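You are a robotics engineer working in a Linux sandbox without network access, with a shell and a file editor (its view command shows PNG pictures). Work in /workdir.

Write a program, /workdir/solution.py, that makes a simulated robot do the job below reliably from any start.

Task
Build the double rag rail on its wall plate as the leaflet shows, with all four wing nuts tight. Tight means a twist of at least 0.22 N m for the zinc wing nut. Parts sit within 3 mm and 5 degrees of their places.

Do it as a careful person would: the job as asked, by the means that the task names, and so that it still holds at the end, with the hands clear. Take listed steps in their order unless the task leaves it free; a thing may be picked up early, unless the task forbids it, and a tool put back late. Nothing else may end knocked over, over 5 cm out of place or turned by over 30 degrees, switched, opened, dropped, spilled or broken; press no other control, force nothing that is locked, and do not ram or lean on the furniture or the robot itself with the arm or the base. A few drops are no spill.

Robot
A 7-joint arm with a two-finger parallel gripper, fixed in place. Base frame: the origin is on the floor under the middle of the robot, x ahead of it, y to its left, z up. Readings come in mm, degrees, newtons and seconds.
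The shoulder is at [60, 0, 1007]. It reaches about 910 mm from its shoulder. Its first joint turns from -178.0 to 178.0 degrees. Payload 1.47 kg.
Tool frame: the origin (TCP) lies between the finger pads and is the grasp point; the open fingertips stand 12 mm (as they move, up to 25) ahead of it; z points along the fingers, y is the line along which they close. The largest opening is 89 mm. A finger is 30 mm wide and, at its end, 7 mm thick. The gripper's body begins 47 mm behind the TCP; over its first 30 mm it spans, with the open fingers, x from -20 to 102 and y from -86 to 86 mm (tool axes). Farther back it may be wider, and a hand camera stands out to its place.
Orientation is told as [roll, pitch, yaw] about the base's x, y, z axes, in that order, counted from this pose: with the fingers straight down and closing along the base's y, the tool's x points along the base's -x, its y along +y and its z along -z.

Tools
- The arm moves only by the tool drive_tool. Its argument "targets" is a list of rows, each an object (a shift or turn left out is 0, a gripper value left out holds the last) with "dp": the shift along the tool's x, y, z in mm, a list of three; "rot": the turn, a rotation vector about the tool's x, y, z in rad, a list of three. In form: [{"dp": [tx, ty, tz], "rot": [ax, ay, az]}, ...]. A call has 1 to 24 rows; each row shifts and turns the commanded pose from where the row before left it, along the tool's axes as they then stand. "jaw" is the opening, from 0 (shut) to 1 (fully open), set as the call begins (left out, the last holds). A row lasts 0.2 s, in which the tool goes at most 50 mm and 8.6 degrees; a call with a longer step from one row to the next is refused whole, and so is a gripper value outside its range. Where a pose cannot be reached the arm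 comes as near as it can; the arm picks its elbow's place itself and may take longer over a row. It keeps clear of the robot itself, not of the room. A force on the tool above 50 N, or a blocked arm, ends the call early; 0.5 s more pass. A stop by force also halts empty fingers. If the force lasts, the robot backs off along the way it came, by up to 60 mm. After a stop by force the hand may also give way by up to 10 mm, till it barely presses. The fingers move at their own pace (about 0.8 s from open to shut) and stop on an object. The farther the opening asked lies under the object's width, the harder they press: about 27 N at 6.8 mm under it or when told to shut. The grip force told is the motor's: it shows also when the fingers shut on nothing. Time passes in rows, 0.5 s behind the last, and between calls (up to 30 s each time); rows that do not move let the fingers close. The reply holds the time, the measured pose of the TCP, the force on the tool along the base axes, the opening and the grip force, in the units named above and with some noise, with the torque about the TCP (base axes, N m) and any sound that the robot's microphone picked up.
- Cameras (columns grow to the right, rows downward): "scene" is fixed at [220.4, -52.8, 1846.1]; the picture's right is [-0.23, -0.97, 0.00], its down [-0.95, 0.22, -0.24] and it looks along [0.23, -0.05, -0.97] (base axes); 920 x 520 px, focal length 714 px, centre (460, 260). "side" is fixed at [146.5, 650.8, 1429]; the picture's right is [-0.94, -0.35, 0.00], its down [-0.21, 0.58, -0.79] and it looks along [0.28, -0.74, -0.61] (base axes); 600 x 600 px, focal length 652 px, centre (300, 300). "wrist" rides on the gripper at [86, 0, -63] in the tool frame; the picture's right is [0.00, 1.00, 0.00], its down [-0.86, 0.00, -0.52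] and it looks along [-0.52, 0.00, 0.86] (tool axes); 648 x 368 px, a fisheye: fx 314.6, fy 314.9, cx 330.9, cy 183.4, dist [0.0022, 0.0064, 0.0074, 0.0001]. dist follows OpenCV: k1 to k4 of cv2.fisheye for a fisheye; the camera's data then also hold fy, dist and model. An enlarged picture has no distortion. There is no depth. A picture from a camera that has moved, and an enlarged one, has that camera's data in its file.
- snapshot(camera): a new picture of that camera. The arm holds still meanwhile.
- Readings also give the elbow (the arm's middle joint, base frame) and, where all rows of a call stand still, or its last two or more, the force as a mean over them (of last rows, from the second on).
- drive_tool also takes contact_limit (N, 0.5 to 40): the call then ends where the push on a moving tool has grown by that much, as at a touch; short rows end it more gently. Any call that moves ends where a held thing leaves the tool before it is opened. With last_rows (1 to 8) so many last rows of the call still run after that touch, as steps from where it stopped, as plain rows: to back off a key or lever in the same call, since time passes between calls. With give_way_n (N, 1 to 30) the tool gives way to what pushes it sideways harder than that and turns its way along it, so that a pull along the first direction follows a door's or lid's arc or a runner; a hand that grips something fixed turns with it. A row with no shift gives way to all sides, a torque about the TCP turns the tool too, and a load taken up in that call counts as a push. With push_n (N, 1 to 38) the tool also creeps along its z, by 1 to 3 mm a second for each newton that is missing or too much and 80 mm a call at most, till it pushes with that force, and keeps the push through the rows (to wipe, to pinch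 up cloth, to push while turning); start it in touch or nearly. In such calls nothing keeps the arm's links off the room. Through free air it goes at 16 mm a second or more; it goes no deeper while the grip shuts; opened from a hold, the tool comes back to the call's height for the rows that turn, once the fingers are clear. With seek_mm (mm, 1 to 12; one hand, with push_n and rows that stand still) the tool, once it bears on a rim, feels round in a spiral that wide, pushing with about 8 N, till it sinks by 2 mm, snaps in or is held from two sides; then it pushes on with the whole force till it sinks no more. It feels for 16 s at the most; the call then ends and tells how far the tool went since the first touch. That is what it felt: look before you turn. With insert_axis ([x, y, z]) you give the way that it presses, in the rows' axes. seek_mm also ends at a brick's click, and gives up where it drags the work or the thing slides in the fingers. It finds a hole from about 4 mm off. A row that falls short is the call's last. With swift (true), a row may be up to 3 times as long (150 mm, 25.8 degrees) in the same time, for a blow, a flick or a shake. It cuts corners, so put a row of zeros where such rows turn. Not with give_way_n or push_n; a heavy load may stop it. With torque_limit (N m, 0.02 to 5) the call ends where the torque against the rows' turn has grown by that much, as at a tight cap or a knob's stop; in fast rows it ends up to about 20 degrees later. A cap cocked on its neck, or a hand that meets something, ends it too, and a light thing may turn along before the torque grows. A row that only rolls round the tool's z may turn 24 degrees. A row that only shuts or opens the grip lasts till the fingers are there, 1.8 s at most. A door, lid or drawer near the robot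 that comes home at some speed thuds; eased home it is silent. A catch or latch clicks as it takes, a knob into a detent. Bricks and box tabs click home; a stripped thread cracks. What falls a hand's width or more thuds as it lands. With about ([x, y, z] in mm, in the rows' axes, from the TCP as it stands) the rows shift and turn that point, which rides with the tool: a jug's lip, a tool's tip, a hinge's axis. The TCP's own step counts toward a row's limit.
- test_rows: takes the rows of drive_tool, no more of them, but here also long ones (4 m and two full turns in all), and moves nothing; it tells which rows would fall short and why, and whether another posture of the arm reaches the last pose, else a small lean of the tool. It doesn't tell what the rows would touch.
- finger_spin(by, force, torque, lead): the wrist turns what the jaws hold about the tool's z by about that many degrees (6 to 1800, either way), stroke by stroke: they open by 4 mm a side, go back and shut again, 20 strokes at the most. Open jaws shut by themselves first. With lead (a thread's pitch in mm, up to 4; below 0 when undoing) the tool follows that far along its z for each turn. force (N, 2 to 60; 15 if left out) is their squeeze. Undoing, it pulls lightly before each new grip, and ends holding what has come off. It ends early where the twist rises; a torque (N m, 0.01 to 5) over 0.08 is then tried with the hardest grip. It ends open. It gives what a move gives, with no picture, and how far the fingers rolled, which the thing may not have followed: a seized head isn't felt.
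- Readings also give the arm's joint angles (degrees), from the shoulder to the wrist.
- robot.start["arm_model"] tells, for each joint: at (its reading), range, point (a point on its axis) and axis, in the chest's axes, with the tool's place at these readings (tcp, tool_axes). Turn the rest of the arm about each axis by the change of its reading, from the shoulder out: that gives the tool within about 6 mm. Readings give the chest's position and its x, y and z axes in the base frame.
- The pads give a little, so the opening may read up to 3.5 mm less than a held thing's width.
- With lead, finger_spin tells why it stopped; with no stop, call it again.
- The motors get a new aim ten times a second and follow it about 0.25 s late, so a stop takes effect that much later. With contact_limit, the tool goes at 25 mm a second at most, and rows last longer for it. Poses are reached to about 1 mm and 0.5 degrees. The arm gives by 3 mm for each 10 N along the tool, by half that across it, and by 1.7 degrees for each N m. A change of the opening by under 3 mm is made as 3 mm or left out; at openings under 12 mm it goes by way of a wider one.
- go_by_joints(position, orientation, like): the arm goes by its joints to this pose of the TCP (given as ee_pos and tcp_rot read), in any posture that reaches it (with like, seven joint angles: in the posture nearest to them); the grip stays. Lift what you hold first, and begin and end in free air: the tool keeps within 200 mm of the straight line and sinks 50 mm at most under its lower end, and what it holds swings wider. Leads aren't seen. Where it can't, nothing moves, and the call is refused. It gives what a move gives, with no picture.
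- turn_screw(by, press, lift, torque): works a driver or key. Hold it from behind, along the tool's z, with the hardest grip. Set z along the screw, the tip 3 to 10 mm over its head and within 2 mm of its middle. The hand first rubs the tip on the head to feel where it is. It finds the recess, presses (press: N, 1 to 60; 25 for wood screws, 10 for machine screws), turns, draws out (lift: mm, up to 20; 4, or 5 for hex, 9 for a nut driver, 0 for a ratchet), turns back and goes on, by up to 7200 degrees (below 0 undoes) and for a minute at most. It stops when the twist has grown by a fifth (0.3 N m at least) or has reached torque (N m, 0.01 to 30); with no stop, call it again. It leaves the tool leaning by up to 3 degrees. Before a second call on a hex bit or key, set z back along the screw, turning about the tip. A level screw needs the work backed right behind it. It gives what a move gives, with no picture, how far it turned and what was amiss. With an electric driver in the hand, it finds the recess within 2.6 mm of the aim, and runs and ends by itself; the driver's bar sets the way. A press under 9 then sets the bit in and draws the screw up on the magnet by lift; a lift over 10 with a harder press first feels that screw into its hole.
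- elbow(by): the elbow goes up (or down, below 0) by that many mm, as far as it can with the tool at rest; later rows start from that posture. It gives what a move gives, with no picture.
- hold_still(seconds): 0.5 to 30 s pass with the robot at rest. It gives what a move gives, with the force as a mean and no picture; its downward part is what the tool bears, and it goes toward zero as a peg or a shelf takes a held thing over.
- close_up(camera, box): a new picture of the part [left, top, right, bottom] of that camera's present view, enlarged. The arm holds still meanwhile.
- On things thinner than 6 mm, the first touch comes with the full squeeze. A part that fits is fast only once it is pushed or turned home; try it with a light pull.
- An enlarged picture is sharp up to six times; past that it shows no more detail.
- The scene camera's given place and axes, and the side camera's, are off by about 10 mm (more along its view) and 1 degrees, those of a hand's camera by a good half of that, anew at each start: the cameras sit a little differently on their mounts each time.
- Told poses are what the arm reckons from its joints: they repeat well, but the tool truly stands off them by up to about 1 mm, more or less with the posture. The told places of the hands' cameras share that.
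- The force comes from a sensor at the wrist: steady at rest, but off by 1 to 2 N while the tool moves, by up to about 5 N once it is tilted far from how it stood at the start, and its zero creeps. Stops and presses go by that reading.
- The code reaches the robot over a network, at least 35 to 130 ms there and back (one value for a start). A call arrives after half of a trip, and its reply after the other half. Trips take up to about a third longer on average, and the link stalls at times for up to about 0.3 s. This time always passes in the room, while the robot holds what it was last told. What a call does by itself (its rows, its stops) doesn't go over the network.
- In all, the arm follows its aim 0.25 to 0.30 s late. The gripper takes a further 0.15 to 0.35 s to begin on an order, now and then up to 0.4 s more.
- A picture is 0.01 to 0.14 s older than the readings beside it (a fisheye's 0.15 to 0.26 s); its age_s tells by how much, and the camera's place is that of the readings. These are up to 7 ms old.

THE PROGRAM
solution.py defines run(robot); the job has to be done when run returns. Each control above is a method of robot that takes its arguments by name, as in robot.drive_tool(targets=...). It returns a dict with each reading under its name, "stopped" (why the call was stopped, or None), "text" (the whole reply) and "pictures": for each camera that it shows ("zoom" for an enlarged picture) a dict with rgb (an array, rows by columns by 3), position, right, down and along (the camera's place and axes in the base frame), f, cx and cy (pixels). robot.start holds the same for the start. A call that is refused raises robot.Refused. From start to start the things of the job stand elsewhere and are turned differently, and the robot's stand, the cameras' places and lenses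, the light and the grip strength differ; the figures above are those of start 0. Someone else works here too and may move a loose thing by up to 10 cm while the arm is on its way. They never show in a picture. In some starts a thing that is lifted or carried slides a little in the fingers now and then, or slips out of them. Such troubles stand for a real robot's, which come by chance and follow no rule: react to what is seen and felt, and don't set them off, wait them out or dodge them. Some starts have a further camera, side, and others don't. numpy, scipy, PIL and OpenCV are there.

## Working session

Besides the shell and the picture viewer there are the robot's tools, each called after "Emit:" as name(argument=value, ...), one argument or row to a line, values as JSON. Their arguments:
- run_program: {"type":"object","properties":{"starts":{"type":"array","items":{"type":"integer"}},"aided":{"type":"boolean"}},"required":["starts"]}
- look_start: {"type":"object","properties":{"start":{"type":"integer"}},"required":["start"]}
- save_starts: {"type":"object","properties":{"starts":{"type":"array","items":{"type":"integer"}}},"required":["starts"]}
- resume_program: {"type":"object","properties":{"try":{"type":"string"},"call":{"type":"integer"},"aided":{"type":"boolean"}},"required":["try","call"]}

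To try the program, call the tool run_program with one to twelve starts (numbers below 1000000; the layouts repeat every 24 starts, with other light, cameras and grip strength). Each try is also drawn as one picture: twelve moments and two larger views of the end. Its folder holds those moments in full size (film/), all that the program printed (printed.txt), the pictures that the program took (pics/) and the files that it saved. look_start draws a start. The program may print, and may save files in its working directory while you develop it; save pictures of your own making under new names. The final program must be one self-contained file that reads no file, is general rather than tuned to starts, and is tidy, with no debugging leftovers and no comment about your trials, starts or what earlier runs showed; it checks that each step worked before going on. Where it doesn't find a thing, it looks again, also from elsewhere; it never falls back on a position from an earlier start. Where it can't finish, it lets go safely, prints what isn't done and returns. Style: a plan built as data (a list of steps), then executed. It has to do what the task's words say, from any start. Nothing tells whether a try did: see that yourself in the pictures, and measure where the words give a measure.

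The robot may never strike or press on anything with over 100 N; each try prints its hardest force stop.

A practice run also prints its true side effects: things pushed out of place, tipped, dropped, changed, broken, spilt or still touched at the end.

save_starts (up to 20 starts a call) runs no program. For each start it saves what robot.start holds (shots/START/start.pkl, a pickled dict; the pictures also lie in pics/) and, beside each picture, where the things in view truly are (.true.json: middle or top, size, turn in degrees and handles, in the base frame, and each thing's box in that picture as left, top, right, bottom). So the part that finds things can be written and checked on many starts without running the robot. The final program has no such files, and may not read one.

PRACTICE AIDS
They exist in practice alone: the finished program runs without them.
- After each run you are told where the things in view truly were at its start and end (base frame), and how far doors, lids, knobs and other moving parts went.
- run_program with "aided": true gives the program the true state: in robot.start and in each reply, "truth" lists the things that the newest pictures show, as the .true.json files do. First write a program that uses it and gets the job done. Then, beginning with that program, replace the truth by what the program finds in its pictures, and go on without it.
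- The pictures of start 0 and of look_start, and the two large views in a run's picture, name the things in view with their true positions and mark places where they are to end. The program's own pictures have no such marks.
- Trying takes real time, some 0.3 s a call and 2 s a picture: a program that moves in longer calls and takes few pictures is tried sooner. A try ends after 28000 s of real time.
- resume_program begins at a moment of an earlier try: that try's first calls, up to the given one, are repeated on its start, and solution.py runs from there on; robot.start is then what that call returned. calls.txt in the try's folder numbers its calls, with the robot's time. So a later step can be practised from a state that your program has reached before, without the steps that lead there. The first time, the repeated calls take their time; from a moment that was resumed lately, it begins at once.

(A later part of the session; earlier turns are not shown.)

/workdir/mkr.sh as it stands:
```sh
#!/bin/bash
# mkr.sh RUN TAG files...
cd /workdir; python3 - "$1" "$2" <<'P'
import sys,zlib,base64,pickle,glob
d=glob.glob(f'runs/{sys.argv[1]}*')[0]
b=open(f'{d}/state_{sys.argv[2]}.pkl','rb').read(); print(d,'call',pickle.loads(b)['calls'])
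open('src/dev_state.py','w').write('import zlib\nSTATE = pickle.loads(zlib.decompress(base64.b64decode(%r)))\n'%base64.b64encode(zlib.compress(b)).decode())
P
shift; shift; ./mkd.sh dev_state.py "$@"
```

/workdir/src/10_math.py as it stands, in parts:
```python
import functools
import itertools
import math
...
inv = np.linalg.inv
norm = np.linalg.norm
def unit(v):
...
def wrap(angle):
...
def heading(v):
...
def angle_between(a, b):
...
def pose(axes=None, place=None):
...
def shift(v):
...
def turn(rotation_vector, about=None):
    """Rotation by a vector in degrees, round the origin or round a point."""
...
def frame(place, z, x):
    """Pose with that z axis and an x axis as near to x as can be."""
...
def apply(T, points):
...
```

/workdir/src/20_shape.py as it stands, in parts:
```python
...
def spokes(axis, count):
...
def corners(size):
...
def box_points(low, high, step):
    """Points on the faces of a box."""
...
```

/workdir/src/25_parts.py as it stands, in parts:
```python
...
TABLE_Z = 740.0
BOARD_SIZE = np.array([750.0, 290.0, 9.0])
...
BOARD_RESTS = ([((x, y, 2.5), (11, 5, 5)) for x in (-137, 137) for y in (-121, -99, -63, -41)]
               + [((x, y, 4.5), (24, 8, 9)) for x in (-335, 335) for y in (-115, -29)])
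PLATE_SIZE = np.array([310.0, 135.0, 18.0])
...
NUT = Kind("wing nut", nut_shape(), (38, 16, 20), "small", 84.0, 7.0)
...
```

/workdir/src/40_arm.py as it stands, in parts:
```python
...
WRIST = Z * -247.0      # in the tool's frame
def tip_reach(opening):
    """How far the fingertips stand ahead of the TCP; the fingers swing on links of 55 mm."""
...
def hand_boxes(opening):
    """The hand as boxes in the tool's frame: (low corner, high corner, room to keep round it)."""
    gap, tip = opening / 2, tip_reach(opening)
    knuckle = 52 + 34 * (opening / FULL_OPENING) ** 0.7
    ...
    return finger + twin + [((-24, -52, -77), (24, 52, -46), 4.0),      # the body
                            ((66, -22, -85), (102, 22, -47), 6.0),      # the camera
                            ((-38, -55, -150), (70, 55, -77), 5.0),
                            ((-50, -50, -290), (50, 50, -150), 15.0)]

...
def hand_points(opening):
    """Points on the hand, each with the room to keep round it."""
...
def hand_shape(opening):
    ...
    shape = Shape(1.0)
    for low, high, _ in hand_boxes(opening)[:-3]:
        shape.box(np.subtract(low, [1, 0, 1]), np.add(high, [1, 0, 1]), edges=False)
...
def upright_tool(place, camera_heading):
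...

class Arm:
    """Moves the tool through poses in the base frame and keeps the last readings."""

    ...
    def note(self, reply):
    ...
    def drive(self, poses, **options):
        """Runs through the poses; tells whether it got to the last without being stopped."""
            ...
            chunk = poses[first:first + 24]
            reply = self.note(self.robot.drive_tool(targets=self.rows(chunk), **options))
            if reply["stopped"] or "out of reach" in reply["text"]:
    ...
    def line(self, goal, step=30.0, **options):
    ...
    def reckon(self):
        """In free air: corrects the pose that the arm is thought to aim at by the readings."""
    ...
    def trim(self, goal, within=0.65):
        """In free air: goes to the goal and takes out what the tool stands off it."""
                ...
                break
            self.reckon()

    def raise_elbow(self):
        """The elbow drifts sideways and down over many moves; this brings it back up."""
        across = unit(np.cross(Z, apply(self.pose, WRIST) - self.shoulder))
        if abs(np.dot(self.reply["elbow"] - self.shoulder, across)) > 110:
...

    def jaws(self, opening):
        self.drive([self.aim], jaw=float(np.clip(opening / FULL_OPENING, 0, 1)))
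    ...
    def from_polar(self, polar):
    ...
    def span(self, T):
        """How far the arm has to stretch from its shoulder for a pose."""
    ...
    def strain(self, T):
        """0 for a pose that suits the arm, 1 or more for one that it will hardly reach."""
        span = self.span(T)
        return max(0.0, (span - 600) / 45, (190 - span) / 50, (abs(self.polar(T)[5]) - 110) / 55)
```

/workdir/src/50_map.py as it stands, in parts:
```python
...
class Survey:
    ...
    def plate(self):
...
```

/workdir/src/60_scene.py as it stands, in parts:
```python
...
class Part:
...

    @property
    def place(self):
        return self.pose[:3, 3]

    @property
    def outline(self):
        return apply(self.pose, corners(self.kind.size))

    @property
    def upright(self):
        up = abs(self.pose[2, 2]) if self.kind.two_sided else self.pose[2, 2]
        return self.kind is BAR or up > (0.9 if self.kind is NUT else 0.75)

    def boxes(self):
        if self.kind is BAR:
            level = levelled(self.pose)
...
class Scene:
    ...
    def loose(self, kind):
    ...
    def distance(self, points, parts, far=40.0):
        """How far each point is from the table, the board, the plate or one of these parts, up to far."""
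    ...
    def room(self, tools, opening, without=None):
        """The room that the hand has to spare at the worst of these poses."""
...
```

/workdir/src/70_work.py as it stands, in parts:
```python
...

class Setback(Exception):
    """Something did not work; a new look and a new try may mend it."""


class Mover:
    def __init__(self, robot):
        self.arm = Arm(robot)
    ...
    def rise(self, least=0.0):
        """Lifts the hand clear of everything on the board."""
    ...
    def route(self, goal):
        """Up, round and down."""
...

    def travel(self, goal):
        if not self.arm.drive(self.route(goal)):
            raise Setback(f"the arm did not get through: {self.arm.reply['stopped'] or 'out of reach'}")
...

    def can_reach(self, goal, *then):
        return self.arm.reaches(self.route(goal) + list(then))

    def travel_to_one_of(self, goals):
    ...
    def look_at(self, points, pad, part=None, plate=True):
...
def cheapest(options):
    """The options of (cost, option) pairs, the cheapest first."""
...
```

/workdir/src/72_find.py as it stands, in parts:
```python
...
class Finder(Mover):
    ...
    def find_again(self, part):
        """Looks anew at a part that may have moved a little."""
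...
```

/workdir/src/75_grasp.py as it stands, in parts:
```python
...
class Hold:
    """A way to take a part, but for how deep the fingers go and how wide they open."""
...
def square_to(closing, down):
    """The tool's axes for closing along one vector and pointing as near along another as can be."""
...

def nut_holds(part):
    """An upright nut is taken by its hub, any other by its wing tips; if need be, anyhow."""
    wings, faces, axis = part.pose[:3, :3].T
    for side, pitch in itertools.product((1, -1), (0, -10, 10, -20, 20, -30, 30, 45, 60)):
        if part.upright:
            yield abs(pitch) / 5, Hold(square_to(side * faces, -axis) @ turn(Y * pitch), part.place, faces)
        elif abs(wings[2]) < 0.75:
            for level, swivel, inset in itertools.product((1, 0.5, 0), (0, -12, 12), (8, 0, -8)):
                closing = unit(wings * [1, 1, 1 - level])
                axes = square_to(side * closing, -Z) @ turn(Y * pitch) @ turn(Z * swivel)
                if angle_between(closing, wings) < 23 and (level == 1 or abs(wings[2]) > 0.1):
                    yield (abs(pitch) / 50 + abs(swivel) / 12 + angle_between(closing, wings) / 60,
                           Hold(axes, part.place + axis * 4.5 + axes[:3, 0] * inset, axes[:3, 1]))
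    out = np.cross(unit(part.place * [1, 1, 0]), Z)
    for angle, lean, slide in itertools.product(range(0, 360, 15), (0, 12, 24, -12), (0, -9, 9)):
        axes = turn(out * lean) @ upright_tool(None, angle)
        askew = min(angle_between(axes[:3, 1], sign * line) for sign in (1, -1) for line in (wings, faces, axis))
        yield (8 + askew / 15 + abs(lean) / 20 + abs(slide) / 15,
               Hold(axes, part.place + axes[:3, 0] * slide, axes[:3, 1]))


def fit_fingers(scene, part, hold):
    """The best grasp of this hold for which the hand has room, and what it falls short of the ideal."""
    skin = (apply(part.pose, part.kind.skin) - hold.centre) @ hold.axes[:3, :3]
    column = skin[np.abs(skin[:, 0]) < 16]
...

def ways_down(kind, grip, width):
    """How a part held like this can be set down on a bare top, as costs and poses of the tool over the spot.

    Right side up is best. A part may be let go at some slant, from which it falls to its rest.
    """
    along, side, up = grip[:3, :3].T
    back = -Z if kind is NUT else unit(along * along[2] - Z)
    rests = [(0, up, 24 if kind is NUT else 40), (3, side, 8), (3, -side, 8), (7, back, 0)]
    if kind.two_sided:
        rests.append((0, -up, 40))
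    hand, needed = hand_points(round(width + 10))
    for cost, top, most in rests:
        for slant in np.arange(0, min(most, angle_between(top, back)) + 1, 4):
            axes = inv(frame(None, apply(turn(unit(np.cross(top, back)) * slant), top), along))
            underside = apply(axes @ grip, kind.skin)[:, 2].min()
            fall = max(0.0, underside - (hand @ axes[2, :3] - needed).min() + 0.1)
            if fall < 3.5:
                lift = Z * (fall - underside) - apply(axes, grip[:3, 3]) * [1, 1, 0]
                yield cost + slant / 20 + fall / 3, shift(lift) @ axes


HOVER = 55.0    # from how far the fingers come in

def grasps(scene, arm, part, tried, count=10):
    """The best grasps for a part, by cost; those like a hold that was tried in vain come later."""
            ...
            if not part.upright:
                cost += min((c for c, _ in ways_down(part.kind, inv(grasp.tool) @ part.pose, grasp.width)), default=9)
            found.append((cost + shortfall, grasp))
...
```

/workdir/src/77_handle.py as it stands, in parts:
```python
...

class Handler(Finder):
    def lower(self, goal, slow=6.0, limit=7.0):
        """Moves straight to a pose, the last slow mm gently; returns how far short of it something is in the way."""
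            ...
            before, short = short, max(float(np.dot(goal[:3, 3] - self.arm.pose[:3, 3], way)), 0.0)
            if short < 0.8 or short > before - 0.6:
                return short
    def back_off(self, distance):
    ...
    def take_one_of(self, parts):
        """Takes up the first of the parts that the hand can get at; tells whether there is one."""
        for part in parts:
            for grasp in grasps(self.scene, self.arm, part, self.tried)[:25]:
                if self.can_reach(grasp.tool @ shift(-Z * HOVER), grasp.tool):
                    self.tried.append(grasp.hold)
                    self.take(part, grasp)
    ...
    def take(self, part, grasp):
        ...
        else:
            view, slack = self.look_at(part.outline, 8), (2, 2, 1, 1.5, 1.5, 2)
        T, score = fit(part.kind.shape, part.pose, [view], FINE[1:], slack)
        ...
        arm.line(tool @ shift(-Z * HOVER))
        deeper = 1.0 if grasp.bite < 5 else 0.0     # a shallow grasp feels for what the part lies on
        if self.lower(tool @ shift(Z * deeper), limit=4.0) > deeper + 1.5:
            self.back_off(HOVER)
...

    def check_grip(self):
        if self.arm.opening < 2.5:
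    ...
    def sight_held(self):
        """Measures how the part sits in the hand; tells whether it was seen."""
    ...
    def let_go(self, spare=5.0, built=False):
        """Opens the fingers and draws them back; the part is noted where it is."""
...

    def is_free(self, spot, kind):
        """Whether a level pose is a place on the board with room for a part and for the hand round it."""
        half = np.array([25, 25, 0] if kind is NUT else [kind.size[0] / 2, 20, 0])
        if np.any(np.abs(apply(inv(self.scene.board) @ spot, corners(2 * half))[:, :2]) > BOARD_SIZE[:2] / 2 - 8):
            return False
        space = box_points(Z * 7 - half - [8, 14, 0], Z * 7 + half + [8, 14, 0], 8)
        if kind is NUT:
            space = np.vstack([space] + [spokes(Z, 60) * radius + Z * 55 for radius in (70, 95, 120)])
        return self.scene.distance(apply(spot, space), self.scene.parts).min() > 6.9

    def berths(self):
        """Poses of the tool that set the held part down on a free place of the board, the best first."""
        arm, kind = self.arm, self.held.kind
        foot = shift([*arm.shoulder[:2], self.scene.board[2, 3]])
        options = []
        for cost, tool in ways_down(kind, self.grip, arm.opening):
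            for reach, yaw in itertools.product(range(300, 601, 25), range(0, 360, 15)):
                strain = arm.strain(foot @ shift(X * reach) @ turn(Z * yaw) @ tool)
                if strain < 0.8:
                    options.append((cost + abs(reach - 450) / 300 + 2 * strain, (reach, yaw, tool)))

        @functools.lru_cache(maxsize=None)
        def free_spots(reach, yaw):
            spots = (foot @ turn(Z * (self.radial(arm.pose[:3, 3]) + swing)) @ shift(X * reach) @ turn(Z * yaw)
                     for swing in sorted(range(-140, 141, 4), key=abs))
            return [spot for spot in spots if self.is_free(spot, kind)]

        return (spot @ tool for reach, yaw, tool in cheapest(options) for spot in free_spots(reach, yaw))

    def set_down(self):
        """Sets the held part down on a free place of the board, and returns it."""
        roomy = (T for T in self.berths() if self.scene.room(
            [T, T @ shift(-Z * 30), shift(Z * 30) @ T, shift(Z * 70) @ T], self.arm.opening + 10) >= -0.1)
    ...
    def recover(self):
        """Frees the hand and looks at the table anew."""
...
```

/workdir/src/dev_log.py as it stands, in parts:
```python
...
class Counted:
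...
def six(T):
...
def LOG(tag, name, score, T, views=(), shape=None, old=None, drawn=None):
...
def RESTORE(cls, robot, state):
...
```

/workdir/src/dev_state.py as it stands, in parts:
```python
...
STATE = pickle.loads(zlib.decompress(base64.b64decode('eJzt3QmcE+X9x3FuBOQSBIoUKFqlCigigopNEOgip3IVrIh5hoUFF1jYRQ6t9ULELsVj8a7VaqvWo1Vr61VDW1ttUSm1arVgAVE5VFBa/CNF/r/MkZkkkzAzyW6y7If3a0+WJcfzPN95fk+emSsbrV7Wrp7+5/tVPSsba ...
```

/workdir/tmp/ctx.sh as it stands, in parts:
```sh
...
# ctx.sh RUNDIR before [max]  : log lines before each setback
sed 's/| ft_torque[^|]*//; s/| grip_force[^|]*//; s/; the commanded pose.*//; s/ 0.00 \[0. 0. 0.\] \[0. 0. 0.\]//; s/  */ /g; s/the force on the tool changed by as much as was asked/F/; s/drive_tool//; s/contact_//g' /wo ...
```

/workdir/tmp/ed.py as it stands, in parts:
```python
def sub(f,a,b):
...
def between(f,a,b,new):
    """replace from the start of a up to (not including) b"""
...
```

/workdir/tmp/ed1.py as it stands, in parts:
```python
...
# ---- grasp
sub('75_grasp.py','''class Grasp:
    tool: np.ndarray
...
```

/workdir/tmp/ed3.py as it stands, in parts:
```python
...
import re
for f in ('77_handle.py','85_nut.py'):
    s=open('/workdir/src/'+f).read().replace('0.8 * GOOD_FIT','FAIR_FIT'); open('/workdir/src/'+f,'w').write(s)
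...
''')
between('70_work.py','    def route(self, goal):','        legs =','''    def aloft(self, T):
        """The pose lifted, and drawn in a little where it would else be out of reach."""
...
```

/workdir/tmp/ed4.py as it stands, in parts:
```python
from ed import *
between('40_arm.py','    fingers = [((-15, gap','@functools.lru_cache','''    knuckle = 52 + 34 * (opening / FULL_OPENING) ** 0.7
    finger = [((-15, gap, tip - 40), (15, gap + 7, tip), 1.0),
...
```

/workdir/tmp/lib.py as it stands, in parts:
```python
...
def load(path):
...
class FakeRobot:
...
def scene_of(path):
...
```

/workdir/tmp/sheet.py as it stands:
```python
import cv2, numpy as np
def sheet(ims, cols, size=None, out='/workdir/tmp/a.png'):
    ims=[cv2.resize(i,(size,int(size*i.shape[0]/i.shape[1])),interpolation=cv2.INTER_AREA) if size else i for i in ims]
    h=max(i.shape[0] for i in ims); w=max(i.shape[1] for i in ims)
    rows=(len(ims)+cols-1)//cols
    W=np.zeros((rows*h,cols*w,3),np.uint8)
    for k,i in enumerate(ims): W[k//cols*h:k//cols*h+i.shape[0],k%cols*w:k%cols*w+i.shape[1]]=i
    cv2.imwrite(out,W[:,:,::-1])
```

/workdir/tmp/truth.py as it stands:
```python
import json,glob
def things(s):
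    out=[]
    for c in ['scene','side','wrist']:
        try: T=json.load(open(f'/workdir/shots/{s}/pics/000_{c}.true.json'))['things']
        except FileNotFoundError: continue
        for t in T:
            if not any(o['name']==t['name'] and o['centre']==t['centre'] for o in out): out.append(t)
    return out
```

View /workdir/tmp/a.png

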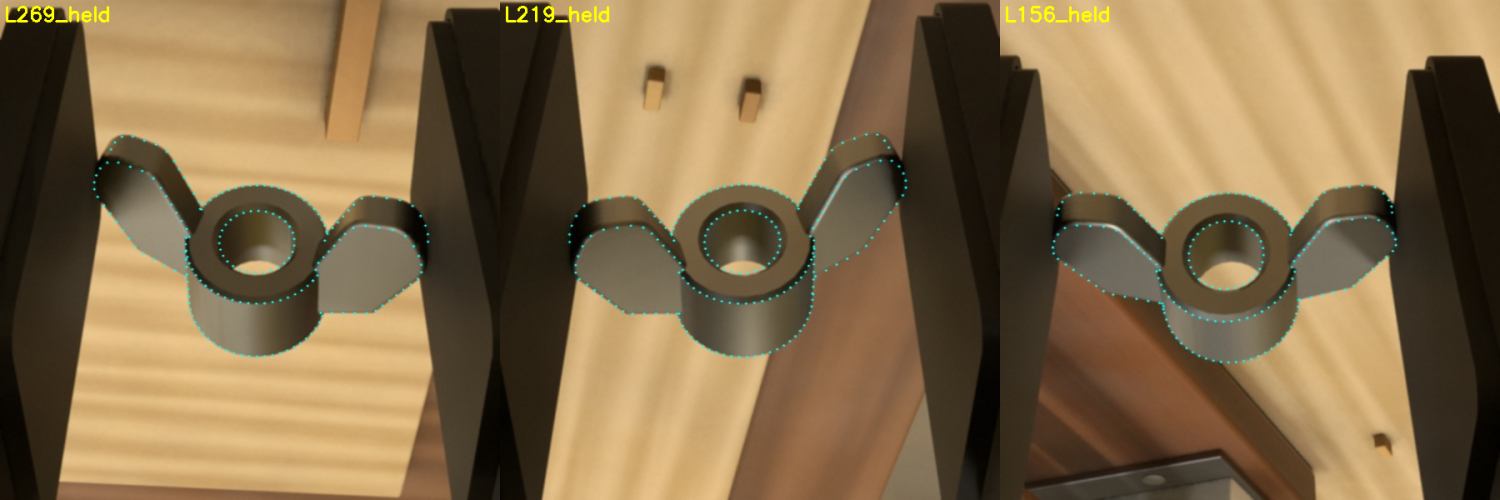

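```bash
cd /workdir; rm -rf src_bak2; cp -r src src_bak2; cat tmp/ed.py; cd tmp; cat > e.py <<'E'
from ed import *
sub('25_parts.py','''               + [((x, y, 4.5), (24, 8, 9)) for x in (-335, 335) for y in (-115, -29)])''','''               + [((x, -72.5, 4.5), (8, 90, 9)) for x in (-335, 335)])''')
sub('40_arm.py','''                            ((66, -22, -85), (102, 22, -47), 6.0),      # the camera
''','''                            ((66, -22, -92), (108, 22, -47), 5.0),      # the camera
                            ((-61, -18, -138), (-38, 18, -95), 5.0),    # the box on its back
''')
sub('40_arm.py','''    for low, high, _ in hand_boxes(opening)[:-3]:''','''    for low, high, _ in hand_boxes(opening)[:-4]:''')
sub('40_arm.py','''class Arm:
''','''class Setback(Exception):
    """Something did not work; a new look and a new try may mend it."""


class Arm:
''')
sub('70_work.py','''class Setback(Exception):
    """Something did not work; a new look and a new try may mend it."""


''','')
sub('40_arm.py','''                break
            self.reckon()
''','''                return
            self.reckon()
        if norm(off[:3, 3]) > 2:
            raise Setback("the arm does not get to its place")
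''')
sub('40_arm.py','''    def jaws(self, opening):''','''    @property
    def twisted(self):
        """Whether the shoulder or the wrist has turned over, which costs the arm much of its range."""
        joints = self.reply["joint angles"]
        return abs(wrap(joints[0] - heading(apply(self.pose, WRIST) - self.shoulder))) > 80 or abs(joints[4]) > 125

    def untwist(self):
        """In wide free air: brings the joints back to their plain posture."""
        polar = self.polar(self.pose)
        with contextlib.suppress(self.robot.Refused):
            self.note(self.robot.go_by_joints(position=self.reply["ee_pos"], orientation=self.reply["tcp_rot"],
                                              like=[polar[1], 0, 0, 100, 0, 80, -polar[5]]))
        self.aim, self.resting = self.pose, False

    def jaws(self, opening):''')
sub('10_math.py','import functools\n','import contextlib\nimport functools\n')
sub('40_arm.py','''        span = self.span(T)
        return max(0.0, (span - 600) / 45, (190 - span) / 50, (abs(self.polar(T)[5]) - 110) / 55)''','''        span, (*_, inward, spin) = self.span(T), self.polar(T)
        return max(0.0, (span - 600) / 45, (190 - span) / 50, (abs(spin) - 110) / 55, (-inward - 30) / 10)''')
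sub('70_work.py','''    def travel(self, goal):
''','''    def mend_posture(self):
        arm = self.arm
        if arm.twisted:
            LOG("twisted", str(arm.reply["joint angles"]), 0, arm.pose)
            _, angle, *_, spin = arm.polar(arm.aim)
            arm.drive(self.route(arm.from_polar([480, angle, TABLE_Z + 380, 0, 0, spin])))
            if arm.pose[2, 3] > TABLE_Z + 300:
                arm.untwist()
            LOG("untwisted", str(arm.reply["joint angles"]), 0, arm.pose)

    def travel(self, goal):
        self.mend_posture()
''')
sub('70_work.py','''    def can_reach(self, goal, *then):
''','''    def can_reach(self, goal, *then):
        self.mend_posture()
''')
sub('77_handle.py','''            if short < 0.8 or short > before - 0.6:''','''            if short < 0.8 or short > before - 0.6 or "leant" in self.arm.reply["text"]:''')
sub('77_handle.py','''self.look_at(part.outline, 8), (2, 2, 1, 1.5, 1.5, 2)''','''self.look_at(part.outline, 8), (2, 2, 0.15, 1.5, 1.5, 2)''')
sub('77_handle.py','''        deeper = 1.0 if grasp.bite < 5 else 0.0     # a shallow grasp feels for what the part lies on
        if self.lower(tool @ shift(Z * deeper), limit=4.0) > deeper + 1.5:''','''        deeper = 2.0 if grasp.bite < 6 else 0.0     # a shallow grasp feels for what the part lies on
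        if self.lower(tool @ shift(Z * deeper), limit=3.5) > deeper + 1.5:''')
sub('77_handle.py','''    def check_grip(self):''','''    def level_wings(self, nut):
        """A nut on its side tends to lie on one wing, and cannot be held well so: both wings are pressed level."""
        wings, _, axis = nut.pose[:3, :3].T
        if abs(axis[2]) > 0.25 or abs(wings[2]) < 0.12:
            return nut
        place = nut.place + wings * [1, 1, 0] * 8 * wings[2] + Z * (2 + tip_reach(PRESS_OPENING))
        tools = (upright_tool(place, heading(axis) + yaw) for yaw in (0, 180))
        for tool in sorted(tools, key=self.arm.strain):
            way = [shift(Z * height) @ tool for height in (25, 12, 0)]
            if self.scene.room(way, PRESS_OPENING, nut) >= 0 and self.can_reach(*way):
                self.rise()
                self.arm.jaws(PRESS_OPENING)
                self.travel(way[0])
                self.arm.trim(way[1])
                LOG("levelled", "", self.lower(shift(-Z * 2) @ tool, slow=14, limit=3.0), self.arm.pose)
                self.arm.line(way[1], 1.5)
                return self.find_again(nut)
        return nut

    def check_grip(self):''')
sub('77_handle.py','''class Handler(Finder):''','''PRESS_OPENING = 23.0    # the fingertips stand on the wings of a nut, on either side of its hub


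class Handler(Finder):''')
sub('77_handle.py','''        for part in parts:
            for grasp in''','''        for part in parts:
            if part.kind is NUT:
                part = self.level_wings(part)
            for grasp in''')
sub('75_grasp.py','(8, 0, -8)','(5, 0, -5)')
sub('75_grasp.py','24 if kind is NUT else 40','28 if kind is NUT else 40')
E
python3 e.py; cd ..; cat > tmp/t1.py <<'E'
exec(open('/workdir/tmp/lib.py').read())
st0=pickle.load(open('/workdir/shots/4/start.pkl','rb'))
M=Finder(FakeRobot(st0)); M.scene,st=scene_of('/workdir/runs/021_start4/state_12.pkl'); M.eye.mount=st['mount']
S=M.scene; S.parts=[p for p in S.parts if p.built]
def rest(kind,tilt,roll,yaw,xy,z0=749):
    T=turn(Z*yaw)@turn(X*tilt)@turn(Z*roll)
    return Part(kind,shift([*xy,z0-apply(T,kind.skin)[:,2].min()])@T)
for name,tilt,roll in (('b1',90,0),('b2',90,17),('c',121,0)):
  for yaw in (0,90,180,270):
    p=rest(NUT,tilt,roll,yaw,(480,140)); S.parts.append(p)
    t=time.time(); g=grasps(S,M.arm,p,[])[0]; grip=inv(g.tool)@p.pose
    w=sorted(ways_down(NUT,grip,g.width),key=lambda c:c[0])[0]
    T=w[1]@grip
    print(name,yaw,'bite',g.bite,'open',round(g.opening),M.arm.polar(g.tool).round(),grip[:3,3],'| down cost %.2f tilt %.0f nut tilt %.0f fall %.1f'%(w[0],angle_between(w[1][:3,2],-Z),angle_between(T[:3,2],Z),apply(T,NUT.skin)[:,2].min()),'%.1fs'%(time.time()-t))
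    S.parts.pop()
E
python3 tmp/t1.py
```

```text
def sub(f,a,b):
    s=open('/workdir/src/'+f).read(); assert s.count(a)==1,(f,a,s.count(a)); open('/workdir/src/'+f,'w').write(s.replace(a,b))
def between(f,a,b,new):
    """replace from the start of a up to (not including) b"""
    s=open('/workdir/src/'+f).read(); i=s.index(a); j=s.index(b,i) if b else len(s); open('/workdir/src/'+f,'w').write(s[:i]+new+s[j:])
b1 0 bite 6.25 open 49 [ 439.   17.  776.   10.   -3. -107.] [-9.43  0.   20.83] | down cost 0.60 tilt 68 nut tilt 12 fall 0.0 2.3s
b1 90 bite 6.25 open 49 [455.  18. 776.   3.  10. -18.] [-9.43  0.   20.83] | down cost 0.60 tilt 68 nut tilt 12 fall 0.0 0.8s
b1 180 bite 6.25 open 49 [447.  20. 776.  -9.   3.  70.] [-9.43  0.   20.83] | down cost 0.60 tilt 68 nut tilt 12 fall 0.0 2.3s
b1 270 bite 4.75 open 45 [432.  19. 778. -10. -28. -19.] [-1.1   0.   23.92] | down cost 1.20 tilt 36 nut tilt 24 fall -0.0 1.0s
b2 0 bite 4.0 open 45 [ 440.   17.  774.    0.   -0. -107.] [-9.5   0.   16.71] | down cost 1.20 tilt 66 nut tilt 24 fall 0.0 6.3s
b2 90 bite 4.0 open 45 [452.  18. 774.   0.  -0. -18.] [-9.5   0.   16.71] | down cost 1.20 tilt 66 nut tilt 24 fall 0.0 3.2s
b2 180 bite 4.0 open 45 [446.  20. 774.   0.  -0.  70.] [-9.5   0.   16.71] | down cost 1.20 tilt 66 nut tilt 24 fall 0.0 6.8s
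b2 270 bite 4.0 open 45 [434.  19. 774.   0.  -0. 161.] [-9.5   0.   16.71] | down cost 1.20 tilt 66 nut tilt 24 fall 0.0 5.4s
c 0 bite 5.5 open 49 [440.  17. 774.   0.  -0.  73.] [ 8.86  0.   18.65] | down cost 3.00 tilt 31 nut tilt 90 fall 0.0 2.4s
c 90 bite 5.5 open 49 [451.  18. 774.   0.  -0. -18.] [-8.86  0.   18.65] | down cost 3.00 tilt 31 nut tilt 90 fall 0.0 1.3s
c 180 bite 5.5 open 49 [446.  20. 774.   0.  -0.  70.] [-8.86  0.   18.65] | down cost 3.00 tilt 31 nut tilt 90 fall 0.0 2.6s
c 270 bite 5.5 open 49 [434.  19. 774.   0.  -0. -19.] [ 8.86  0.   18.65] | down cost 3.00 tilt 31 nut tilt 90 fall 0.0 1.4s
```

```bash
cd /workdir/tmp; cat > e.py <<'E'
from ed import *
sub('75_grasp.py','yield (abs(pitch) / 50 + abs(swivel) / 12','yield (abs(pitch) / 15 + abs(swivel) / 12')
sub('40_arm.py','(abs(spin) - 110) / 55','(abs(spin) - 125) / 42')
E
python3 e.py; cd ..; cat > src/e12.py <<'E'
def run(robot):
    B = RESTORE(Fitter, Counted(robot), STATE)
    A, S = B.arm, B.scene
    A.aim = A.pose
    S.parts = [p for p in S.parts if p.built]
    A.jaws(48); B.back_off(30); B.rise()
    nut = Part(NUT, shift([493, 121, 758])); S.parts.append(nut)
    rng = np.random.default_rng(0)
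    def state(p):
        return f"tilt {angle_between(p.pose[:3, 2], Z):.0f} roll {math.degrees(math.asin(p.pose[2, 0])):.0f}"
    nut = B.find_again(nut)
    for i in range(14):
      try:
        s0 = state(nut)
        if nut.upright:
            B.take_one_of([nut])
            T = turn(Z * rng.uniform(-60, 60)) @ upright_tool(None, 14) @ turn(Y * 62)
            if T[2, 0] < 0: T = T @ turn(Y * -124)
            T = shift(np.array([490, 150, 749 + 38]) ) @ T
            B.travel(T); p = B.let_go(3.0); p.pose[2, 3] = 757
            nut = B.find_again(p)
            print(i, 'knocked', state(nut))
        else:
            n2 = B.level_wings(nut); s1 = state(n2)
            lw = B.level_wings; B.level_wings = lambda n: n
            B.take_one_of([n2]); B.level_wings = lw
            g0 = B.grip; w = A.opening
            a = A.aim
            for k in range(2):
                A.line(shift([60, 60, 20]) @ a, 45); A.line(a, 45)
            robot.hold_still(seconds=10)
            B.sight_held()
            d = six(inv(g0) @ B.grip)
            nut = B.find_again(B.set_down())
            print(i, s0, '->', s1, 'w', w, g0[:3, 3], 'creep', d, '->', state(nut))
      except Setback as e:
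        print(i, e)
        B.recover(); nut = S.loose(NUT)[0]
E
./mkr.sh 021_start21 12 e12.py
```

```text
runs/021_start21 call 483
```

Emit:
resume_program(
  try="021_start21",
  call=1049,
)

```text
start 21: the program ran to its end; ended at 2561 s after 571 calls; force stops 0; side effects: none; picture: runs/030_start21/film.png
truly, at the start (base frame, mm): wall plate middle [389.0, 401.0, 791.0], turned 131.0 degrees; spacer block middle [121.0, 350.0, 758.0], turned 30.0 degrees; lower saddle middle [188.0, 532.0, 756.0], turned -153.0 degrees; upper clamp middle [214.0, 641.0, 756.0], turned -13.0 degrees; steel strap middle [84.0, 498.0, 760.0], turned -45.0 degrees; rail bar middle [334.0, 274.0, 760.0], turned -45.0 degrees; spacer block middle [706.0, 119.0, 759.0], turned 176.0 degrees; lower saddle middle [565.0, 208.0, 756.0], turned -45.0 degrees; upper clamp middle [609.0, 164.0, 756.0], turned -45.0 degrees; steel strap middle [557.0, 23.0, 760.0], turned -45.0 degrees; rail bar middle [293.0, 233.0, 760.0], turned -45.0 degrees; zinc wing nut middle [173.0, 378.0, 757.0], turned -122.0 degrees; zinc wing nut middle [276.0, 572.0, 757.0], turned 104.0 degrees; zinc wing nut middle [584.0, 295.0, 757.0], turned -60.0 degrees; zinc wing nut middle [446.0, 32.0, 757.0], turned -147.0 degrees; rail board middle [371.0, 311.0, 749.0], turned -45.0 degrees
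truly, at the end (base frame, mm): wall plate middle [389.0, 401.0, 791.0], turned 131.0 degrees; spacer block middle [463.0, 319.0, 780.0], turned -49.0 degrees; lower saddle middle [317.0, 483.0, 797.0], turned 131.0 degrees; upper clamp middle [317.0, 484.0, 812.0], turned -49.0 degrees; steel strap middle [318.0, 484.0, 822.0], turned -49.0 degrees; rail bar middle [405.0, 414.0, 805.0], turned -49.0 degrees; spacer block middle [317.0, 485.0, 780.0], turned 131.0 degrees; lower saddle middle [463.0, 318.0, 797.0], turned -49.0 degrees; upper clamp middle [462.0, 319.0, 812.0], turned -49.0 degrees; steel strap middle [463.0, 318.0, 822.0], turned -49.0 degrees; rail bar middle [375.0, 387.0, 805.0], turned -49.0 degrees; zinc wing nut middle [284.0, 456.0, 834.0], turned 88.0 degrees; zinc wing nut middle [429.0, 290.0, 834.0], turned 68.0 degrees; zinc wing nut middle [491.0, 130.0, 756.0], turned 17.0 degrees; zinc wing nut middle [349.0, 512.0, 834.0], turned 81.0 degrees; rail board middle [372.0, 311.0, 749.0], turned -45.0 degrees
0 knocked tilt 1 roll -1
1 knocked tilt 0 roll 0
2 knocked tilt 90 roll 17
3 the wing nut slipped out of the fingers
4 tilt 121 roll -0 -> tilt 121 roll -0 w 38.1 [-7.3 -0.  17.1] creep [-0.   0.2  0.1] [ 0.2 -0.2  0. ] -> tilt 121 roll -0
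5 tilt 121 roll -0 -> tilt 121 roll -0 w 38.1 [-9.  -0.1 17.3] creep [-0.   0.4  0.2] [ 0.1 -0.1  0.5] -> tilt 89 roll 18
6 tilt 89 roll 18 -> tilt 90 roll -18 w 37.2 [-10.1   0.   17. ] creep [0.  0.  0.1] [-0.1  0.  -0.2] -> tilt 0 roll -0
7 knocked tilt 121 roll -1
8 tilt 121 roll -1 -> tilt 121 roll -1 w 38.1 [-8.4 -0.3 17.4] creep [-0.   0.3  0.1] [-0.  -0.1  0.6] -> tilt 121 roll -0
9 tilt 121 roll -0 -> tilt 121 roll -0 w 37.5 [-9.1 -0.3 16.8] creep [0.  0.4 0.2] [ 0.1 -0.   0.8] -> tilt 121 roll 0
10 tilt 121 roll 0 -> tilt 121 roll 0 w 38.1 [-7.6 -0.1 17. ] creep [-0.  -0.3  0.1] [-0.1  0.   0.4] -> tilt 89 roll -15
11 tilt 89 roll -15 -> tilt 89 roll 19 w 37.2 [-9.2 -0.1 16.7] creep [ 0. -0. -0.] [-0.  -0.   0.1] -> tilt 1 roll -1
12 knocked tilt 121 roll 1
13 tilt 121 roll 1 -> tilt 121 roll 1 w 38.1 [-8.9  0.2 17.3] creep [-0.   0.2  0. ] [ 0.  0. -0.] -> tilt 121 roll -1
```

```bash
cd /workdir; sed 's/; the commanded.*//; s/| ft_torque[^|]*//; s/  */ /g; s/drive_tool//; s/np.float64//' runs/030_start21/log.txt | grep -E 'levelled|shut|berth|left the|twisted|short' | cut -c1-190 | sed -n 7,44p
```

```text
 24 c600 t1755 shut width 37.2 force 27.4 [-2.7, -1.1, 4.7] 0.00 [-9.3 -0.2 16.6] [-81.7 60.4 -81. ]
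 call 608  {} t: 1764.3 | ee_pos: [499.3, 99.7, 880.9] | tcp_rot: [-0.2, -0.3, 68.5] | contact_force: [-1.4, -0.7, -0.6] | gripper_width: 23.6 | grip_force: 1.3 | heard: thud | stopped in ro
 35 c690 t1905 shut width 38.1 force 28.1 [-2.5, -0.8, 2.1] 0.00 [-8.2 1.2 18. ] [-46.2 46.3 -80.9]
 38 c701 t1925 berth [450. 17. 777. -29. 0. -90.] 0.00 [492.1 125.7 759.2] [89.3 12.7 12.7]
 39 c703 t1931 short 0.00 [490.9 127.7 777.8] [127.1 -95.6 33.1]
 43 c722 t1964 shut width 38.1 force 27.7 [-2.7, -0.5, 2.5] 0.00 [-9. -0.4 17.9] [-46.7 45.7 -82.4]
 46 c733 t1985 berth [450. 15. 778. -29. -0. -90.] 0.00 [495.6 112.7 758.5] [89.5 11.4 11.4]
 47 c736 t1991 short 0.00 [495.3 113.7 777.7] [125.6 -97.1 33. ]
 49 c756 t2021 levelled 2.07 [496. 112.8 784.1] [ 142.7 -109.7 -0.2]
 53 c773 t2058 shut width 37.2 force 27.3 [-1.8, -0.5, 0.2] 0.00 [-9.5 -0.3 16.8] [-82.2 60.3 -81.3]
 56 c784 t2082 berth [447. 83. 777. -64. -17. -75.] 0.00 [126.6 444.9 761. ] [14. 22. 78.8]
 57 c786 t2090 short 0.00 [116.9 446. 777.3] [-147.7 -10. -96. ]
 61 c804 t2118 shut width 16.1 force 28.1 [-1.7, -0.7, 0.0] 0.00 [-2.3 -1. 17.6] [-179.8 0.3 -0.6]
 67 c835 t2173 shut width 38.1 force 27.7 [-1.9, -0.5, 2.4] 0.00 [-8.5 0.6 17.6] [-46.7 45.8 -82.4]
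 70 c846 t2193 berth [451. 16. 779. -29. 1. -86.] 0.00 [492.6 123.9 760.1] [89.4 12.6 12.6]
 71 c849 t2201 short 0.00 [492.8 125.1 778.9] [129.4 -90.6 31. ]
 75 c867 t2233 shut width 38.1 force 27.4 [-2.5, -0.8, -0.3] 0.00 [-8.9 -0.5 17.9] [-46.6 46.1 -81.7]
 78 c878 t2255 berth [450. 14. 778. -29. -1. -85.] 0.00 [496. 111.4 759.3] [89.5 11.3 11.3]
 79 c880 t2260 short 0.00 [495.6 111.8 778.6] [129.5 -92.1 32.8]
 83 c898 t2294 shut width 38.1 force 27.4 [-4.3, -0.9, 5.4] 0.00 [-8.5 -1. 17.8] [45.8 45.9 79.8]
 86 c909 t2314 berth [450. 12. 777. 30. 0. 90.] 0.00 [499.1 98.2 759.1] [-89.6 -9.9 9.9]
 87 c912 t2324 short 0.00 [498.6 96.5 777.7] [ -97.5 -120.8 -25.6]
 89 c934 t2355 levelled 2.03 [499. 98.4 784.1] [-113.6 -139.3 0.1]
 93 c951 t2391 shut width 37.2 force 27.7 [-2.9, -1.6, 3.2] 0.00 [-9. -0.6 16.7] [-56.3 77.3 -55.8]
 96 c962 t2412 berth [ 453. 83. 776. -63. 20. -107.] 0.00 [123.2 445.4 761. ] [23.9 10.7 82.1]
 97 c965 t2421 short 0.00 [113.8 449.7 776.1] [137.8 -28.5 89.2]
102 c991 t2467 shut width 16.1 force 27.5 [-2.7, -0.8, 2.4] 0.00 [-0.2 1.2 15.8] [ 0.2 179.7 0.6]
108 c1022 t2523 shut width 38.1 force 28.2 [-3.8, -2.0, 2.3] 0.00 [-8.5 -0.5 17.8] [-44.9 47.4 -79.9]
111 c1033 t2543 berth [449. 18. 779. -29. -1. -94.] 0.00 [489.3 134.7 759.7] [89.2 13.7 13.7]
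112 c1035 t2550 short 0.00 [488.6 135. 779.1] [126. -99.4 35. ]
```

```bash
cd /workdir/tmp; cat > e.py <<'E'
from ed import *
between('77_handle.py','    def level_wings(self, nut):','    def check_grip(self):','')
sub('77_handle.py','''PRESS_OPENING = 23.0    # the fingertips stand on the wings of a nut, on either side of its hub


''','')
sub('77_handle.py','''            if part.kind is NUT:
                part = self.level_wings(part)
''','')
between('75_grasp.py','def nut_holds(part):','def fit_fingers','''def nut_holds(part):
    """An upright nut is taken by its hub, any other by its wing tips; if need be, anyhow."""
    wings, faces, axis = part.pose[:3, :3].T
    for side, pitch in itertools.product((1, -1), (0, -10, 10, -20, 20, -30, 30, 45)):
        if part.upright:
            yield abs(pitch) / 5, Hold(square_to(side * faces, -axis) @ turn(Y * pitch), part.place, faces)
        elif abs(wings[2]) < 0.75:
            for level, swivel, inset in itertools.product((1, 0.5, 0), (0, -12, 12), (8, 5, 0, -5, -8)):
                closing = unit(wings * [1, 1, 1 - level])
                axes = square_to(side * closing, -Z) @ turn(Y * pitch) @ turn(Z * swivel)
                askew = angle_between(closing, wings)
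                if askew < 23 and (level == 1 or abs(wings[2]) > 0.1):
                    yield (abs(pitch) / 15 + abs(swivel) / 12 + askew / 60 + abs(inset) / 20,
                           Hold(axes, part.place + axis * 4.5 + axes[:3, 0] * inset, axes[:3, 1]))
    leans = [(0, 0), (12, 0), (-12, 0), (24, 0), (-24, 0), (40, 0), (0, 12), (0, -12), (0, 24), (0, -24)]
    for angle, (pitch, roll), slide in itertools.product(range(0, 360, 15), leans, (0, -9, 9)):
        axes = upright_tool(None, angle) @ turn([roll, pitch, 0])
        askew = min(angle_between(axes[:3, 1], sign * line) for sign in (1, -1) for line in (wings, faces, axis))
        if askew < 40:
            yield (8 + askew / 15 + (abs(pitch) + abs(roll)) / 20 + abs(slide) / 15,
                   Hold(axes, part.place + axes[:3, 0] * slide, axes[:3, 1]))


''')
between('75_grasp.py','def ways_down','HOVER = 55.0','''def ways_down(kind, grip, width):
    """How a part held like this can be set down on a bare top, as costs and poses of the tool over the spot.

    Right side up is best; it may be let go at some slant, from which it falls to its rest. Else it is
    laid on its side, to be taken anew, and that must be done gently.
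    """
    along, side, up = grip[:3, :3].T
    back = -Z if kind is NUT else unit(along * along[2] - Z)
    rests = [(0, top, 28 if kind is NUT else 40) for top in (up, -up)[:1 + kind.two_sided]]
    rests += [(3, unit(top + 0.05 * up), 0) if kind is NUT else (3, top, 8) for top in (side, -side)] + [(7, back, 0)]
    hand, needed = hand_points(round(width + 10))
    for cost, top, most in rests:
        for slant in np.arange(0, min(most, angle_between(top, back)) + 1, 4):
            axes = inv(frame(None, apply(turn(unit(np.cross(top, back)) * slant), top), along))
            underside = apply(axes @ grip, kind.skin)[:, 2].min()
            fall = max(0.0, underside - (hand @ axes[2, :3] - needed).min() + 0.1)
            if fall < 3.5:
                lift = Z * (fall - underside) - apply(axes, grip[:3, 3]) * [1, 1, 0]
                yield cost + slant / 20 + fall * (1 if cost else 0.3), shift(lift) @ axes


''')
between('77_handle.py','    def is_free(self','    def set_down(self):','''    def is_free(self, spot, kind):
        """Whether a level pose is a place on the board with room for a part and for the hand round it."""
        half = np.array([25, 25, 0] if kind is NUT else [kind.size[0] / 2, 20, 0])
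        if np.any(np.abs(apply(inv(self.scene.board) @ spot, corners(2 * half))[:, :2]) > BOARD_SIZE[:2] / 2 - 8):
            return False
        space = box_points(Z * 7 - half - [8, 14, 0], Z * 7 + half + [8, 14, 0], 8)
        if kind is NUT:
            space = np.vstack([space] + [spokes(Z, 60) * radius + Z * 55 for radius in (65, 90)])
        return self.scene.distance(apply(spot, space), self.scene.parts).min() > 6.9

    def berths(self):
        """Poses of the tool that set the held part down on a free place of the board, the best and nearest first."""
        arm, kind = self.arm, self.held.kind
        foot = shift([*arm.shoulder[:2], self.scene.board[2, 3]])

        @functools.lru_cache(maxsize=None)
        def free_spots(reach, yaw):
            spots = (foot @ turn(Z * angle) @ shift(X * reach) for angle in range(-120, 121, 3))
            return [(norm((spot - arm.pose)[:2, 3]) / 400, spot) for spot in spots
                    if self.is_free(spot @ turn(Z * yaw), kind)]

        options = []
        for cost, tool in ways_down(kind, self.grip, arm.opening):
            for reach, yaw in itertools.product(range(300, 626, 25), range(0, 360, 15)):
                turned = turn(Z * yaw) @ tool
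                strain = arm.strain(foot @ shift(X * reach) @ turned)
                if strain < 0.8:
                    options += [(cost + 2 * strain + abs(reach - 450) / 400 + far, spot @ turned)
                                for far, spot in free_spots(reach, 0 if kind is NUT else yaw % 180)]
        return cheapest(options)

''')
E
python3 e.py; cd ..; cat > tmp/t1.py <<'E'
exec(open('/workdir/tmp/lib.py').read())
LOG=lambda *a,**k:None
st0=pickle.load(open('/workdir/shots/4/start.pkl','rb'))
M=Handler(FakeRobot(st0)); M.scene,st=scene_of('/workdir/runs/021_start4/state_12.pkl'); M.eye.mount=st['mount']
S=M.scene; S.parts=[p for p in S.parts if p.built]
def rest(kind,tilt,roll,yaw,xy,z0=749):
    T=turn(Z*yaw)@turn(X*tilt)@turn(Z*roll)
    return Part(kind,shift([*xy,z0-apply(T,kind.skin)[:,2].min()])@T)
for name,tilt,roll in (('b1',90,0),('b2',90,17),('c',121,0)):
  for yaw in (0,180,270):
    p=rest(NUT,tilt,roll,yaw,(480,140)); S.parts.append(p)
    t=time.time(); g=grasps(S,M.arm,p,[])[0]; grip=inv(g.tool)@p.pose
    w=sorted(ways_down(NUT,grip,g.width),key=lambda c:c[0])[0]
    T=w[1]@grip; S.parts.pop(); t1=time.time()
    M.held,M.grip,M.arm.opening,M.arm.pose=p,grip,g.width,g.tool
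    for n,B in enumerate(M.berths()):
        if S.room([B, B @ shift(-Z * 30), shift(Z * 30) @ B, shift(Z * 70) @ B], g.width + 10) >= -0.1: break
    print(name,yaw,'bite',g.bite,M.arm.polar(g.tool).round(),grip[:3,3],'| cost %.2f tilt %.0f nut %.0f fall %.1f'%(w[0],angle_between(w[1][:3,2],-Z),angle_between(T[:3,2],Z),apply(T,NUT.skin)[:,2].min()),'%.1fs %.1fs'%(t1-t,time.time()-t1),n,M.arm.polar(B).round())
E
python3 tmp/t1.py
```

```text
b1 0 bite 7.0 [ 441.   18.  776.    0.   -0. -108.] [-4.5   0.   19.14] | cost 1.29 tilt 66 nut 24 fall 0.3 2.6s 0.4s 1 [446.  23. 773. -64. -15. -77.]
b1 180 bite 7.0 [444.  19. 776.   0.  -0.  71.] [-4.5   0.   19.14] | cost 1.29 tilt 66 nut 24 fall 0.3 2.5s 0.4s 1 [446.  23. 773. -64. -15. -77.]
b1 270 bite 7.0 [438.  19. 776.   0.  -0. -19.] [ 4.5   0.   19.14] | cost 3.00 tilt 3 nut 87 fall 0.0 1.5s 0.3s 0 [450.  21. 777.  -3.  -0.  90.]
b2 0 bite 4.0 [ 440.   17.  774.    0.   -0. -107.] [-9.5   0.   16.71] | cost 1.20 tilt 66 nut 24 fall 0.0 10.5s 0.4s 2 [447.  22. 776. -64. -15. -77.]
b2 180 bite 4.0 [446.  20. 774.   0.  -0.  70.] [-9.5   0.   16.71] | cost 1.20 tilt 66 nut 24 fall 0.0 10.4s 0.4s 2 [447.  22. 776. -64. -15. -77.]
b2 270 bite 4.0 [434.  19. 774.   0.  -0. 161.] [-9.5   0.   16.71] | cost 1.20 tilt 66 nut 24 fall 0.0 8.0s 0.4s 2 [447.  22. 776. -64. -15. -77.]
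c 0 bite 5.5 [440.  17. 774.   0.  -0.  73.] [ 8.86  0.   18.65] | cost 3.00 tilt 34 nut 87 fall -0.0 3.7s 0.3s 1 [449.  21. 778. -33.  -9. 105.]
c 180 bite 5.5 [446.  20. 774.   0.  -0.  70.] [-8.86  0.   18.65] | cost 3.00 tilt 34 nut 87 fall -0.0 3.8s 0.3s 0 [450.  21. 778. -34.   0. -90.]
c 270 bite 5.5 [434.  19. 774.   0.  -0. -19.] [ 8.86  0.   18.65] | cost 3.00 tilt 34 nut 87 fall -0.0 2.2s 0.3s 1 [449.  21. 778. -33.  -9. 105.]
```

```bash
cd /workdir/tmp; cat > e.py <<'E'
from ed import *
sub('75_grasp.py','''    rests += [(3, unit(top + 0.05 * up), 0) if kind is NUT else (3, top, 8) for top in (side, -side)] + [(7, back, 0)]
''','''    rests += [(4.5, unit(top + 0.05 * up), 0) if kind is NUT else (4.5, top, 8) for top in (side, -side)]
    rests += [(9, back, 0)]
''')
sub('75_grasp.py','default=9)','default=12)')
E
python3 e.py; cd ..; nproc; cat > tmp/mc.py <<'E'
exec(open('/workdir/tmp/lib.py').read())
from multiprocessing import Pool
LOG=lambda *a,**k:None
st0=pickle.load(open('/workdir/shots/4/start.pkl','rb'))
M=Handler(FakeRobot(st0)); M.scene,st=scene_of('/workdir/runs/021_start4/state_12.pkl'); M.eye.mount=st['mount']
S=M.scene; S.parts=[p for p in S.parts if p.built]
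def rest(kind,tilt,roll,yaw,xy,z0=749):
    T=turn(Z*yaw)@turn(X*tilt)@turn(Z*roll)
    return Part(kind,shift([*xy,z0-apply(T,kind.skin)[:,2].min()])@T)
def one(seed):
    rng=np.random.default_rng(seed)
    while True:
        name,tilt,roll=[('up',0,0),('b2',90,17),('c',121,0),('c',121,0),('b2',90,-17)][rng.integers(5)]
        loc=np.array([rng.uniform(-190,190),rng.uniform(-100,100),0]); on=abs(loc[0])<155 and abs(loc[1])<67
        p=rest(NUT,tilt,roll,rng.uniform(0,360),apply(S.plate,loc)[:2],S.plate[2,3]+(18 if on else 0))
        if S.distance(apply(p.pose,NUT.skin)+Z*0.6,S.parts).min()>0.2: break
    S.parts.append(p); g=grasps(S,M.arm,p,[],1); S.parts.pop()
    return name,on,loc[:2].round(),g and (g[0].bite,round(g[0].width),round(angle_between(g[0].tool[:3,2],-Z)))
if __name__=='__main__':
    with Pool(os.cpu_count()) as P: R=P.map(one,range(64),1)
    for on in (False,True):
        r=[x for x in R if x[1]==on]; print('on plate' if on else 'beside',len(r),'none',sum(not x[3] for x in r))
        print('  none:',[(x[0],*x[2].astype(int).tolist()) for x in r if not x[3]])
        print('  ok:',[(x[0],*x[2].astype(int).tolist(),*map(float,x[3])) for x in r if x[3]])
E
time OMP_NUM_THREADS=1 OPENBLAS_NUM_THREADS=1 timeout 560 python3 tmp/mc.py
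```

```text
2
beside 39 none 3
  none: [('b2', 82, 83), ('c', -154, 95), ('c', 73, 85)]
  ok: [('b2', -87, -92, 4.0, 36.0, 0.0), ('c', 171, -71, 5.5, 37.0, 0.0), ('c', 4, 95, 2.5, 25.0, 0.0), ('up', -171, 100, 7.0, 19.0, 0.0), ('c', 185, -36, 5.5, 18.0, 0.0), ('c', -28, 91, 5.5, 37.0, 0.0), ('c', 170, -62, 4.0, 37.0, 0.0), ('b2', -161, 89, 4.0, 23.0, 0.0), ('c', -16, 95, 4.0, 37.0, 0.0), ('c', -26, -81, 4.0, 37.0, 0.0), ('c', 90, -97, 5.5, 37.0, 0.0), ('b2', 179, 13, 2.5, 37.0, 9.0), ('b2', -72, 83, 4.0, 35.0, 0.0), ('b2', -35, -86, 7.0, 22.0, 0.0), ('b2', -15, 98, 4.0, 37.0, 0.0), ('b2', -57, -87, 3.25, 36.0, 0.0), ('c', -190, -57, 4.0, 37.0, 0.0), ('b2', -101, -86, 4.75, 19.0, 0.0), ('up', -71, -76, 7.0, 37.0, 0.0), ('b2', 67, -92, 7.0, 20.0, 12.0), ('b2', 26, 82, 7.0, 27.0, 0.0), ('up', -16, 87, 7.0, 37.0, 24.0), ('b2', -39, 79, 2.5, 37.0, 9.0), ('up', 61, -86, 7.0, 21.0, 0.0), ('c', 164, -92, 5.5, 37.0, 40.0), ('c', 73, 88, 2.5, 24.0, 0.0), ('c', -173, -96, 5.5, 37.0, 0.0), ('b2', 165, -83, 4.0, 36.0, 0.0), ('c', 177, -36, 2.5, 37.0, 10.0), ('b2', 162, 86, 7.0, 37.0, 20.0), ('b2', -184, 96, 7.0, 22.0, 0.0), ('c', -7, 90, 4.0, 37.0, 0.0), ('b2', -151, 87, 2.5, 37.0, 9.0), ('up', -180, -89, 7.0, 16.0, 0.0), ('b2', -25, 99, 2.5, 36.0, 0.0), ('c', 187, -61, 4.0, 37.0, 10.0)]
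on plate 25 none 8
  none: [('c', -60, -26), ('b2', -36, 15), ('b2', 2, 4), ('c', -38, 18), ('b2', -61, 24), ('up', 36, 3), ('b2', -30, -2), ('b2', 28, 4)]
  ok: [('b2', -77, 63, 7.0, 37.0, 9.0), ('up', -154, -13, 7.0, 17.0, 12.0), ('b2', 151, 55, 7.0, 37.0, 0.0), ('up', 0, 20, 7.0, 36.0, 12.0), ('up', -53, 41, 6.25, 37.0, 12.0), ('b2', 40, 42, 7.0, 28.0, 0.0), ('c', 146, 53, 3.25, 25.0, 24.0), ('b2', 27, -25, 4.0, 25.0, 12.0), ('up', -6, 58, 7.0, 16.0, 0.0), ('c', 30, 58, 4.0, 34.0, 12.0), ('up', 68, 23, 7.0, 19.0, 0.0), ('b2', 11, 53, 3.25, 36.0, 0.0), ('up', 35, -22, 6.25, 37.0, 12.0), ('b2', -37, -47, 7.0, 18.0, 0.0), ('up', -150, 33, 6.25, 16.0, 0.0), ('b2', -3, 51, 7.0, 24.0, 0.0), ('c', 144, -51, 4.75, 18.0, 12.0)]
real	6m54.379s
user	13m43.085s
sys	0m0.097s
```

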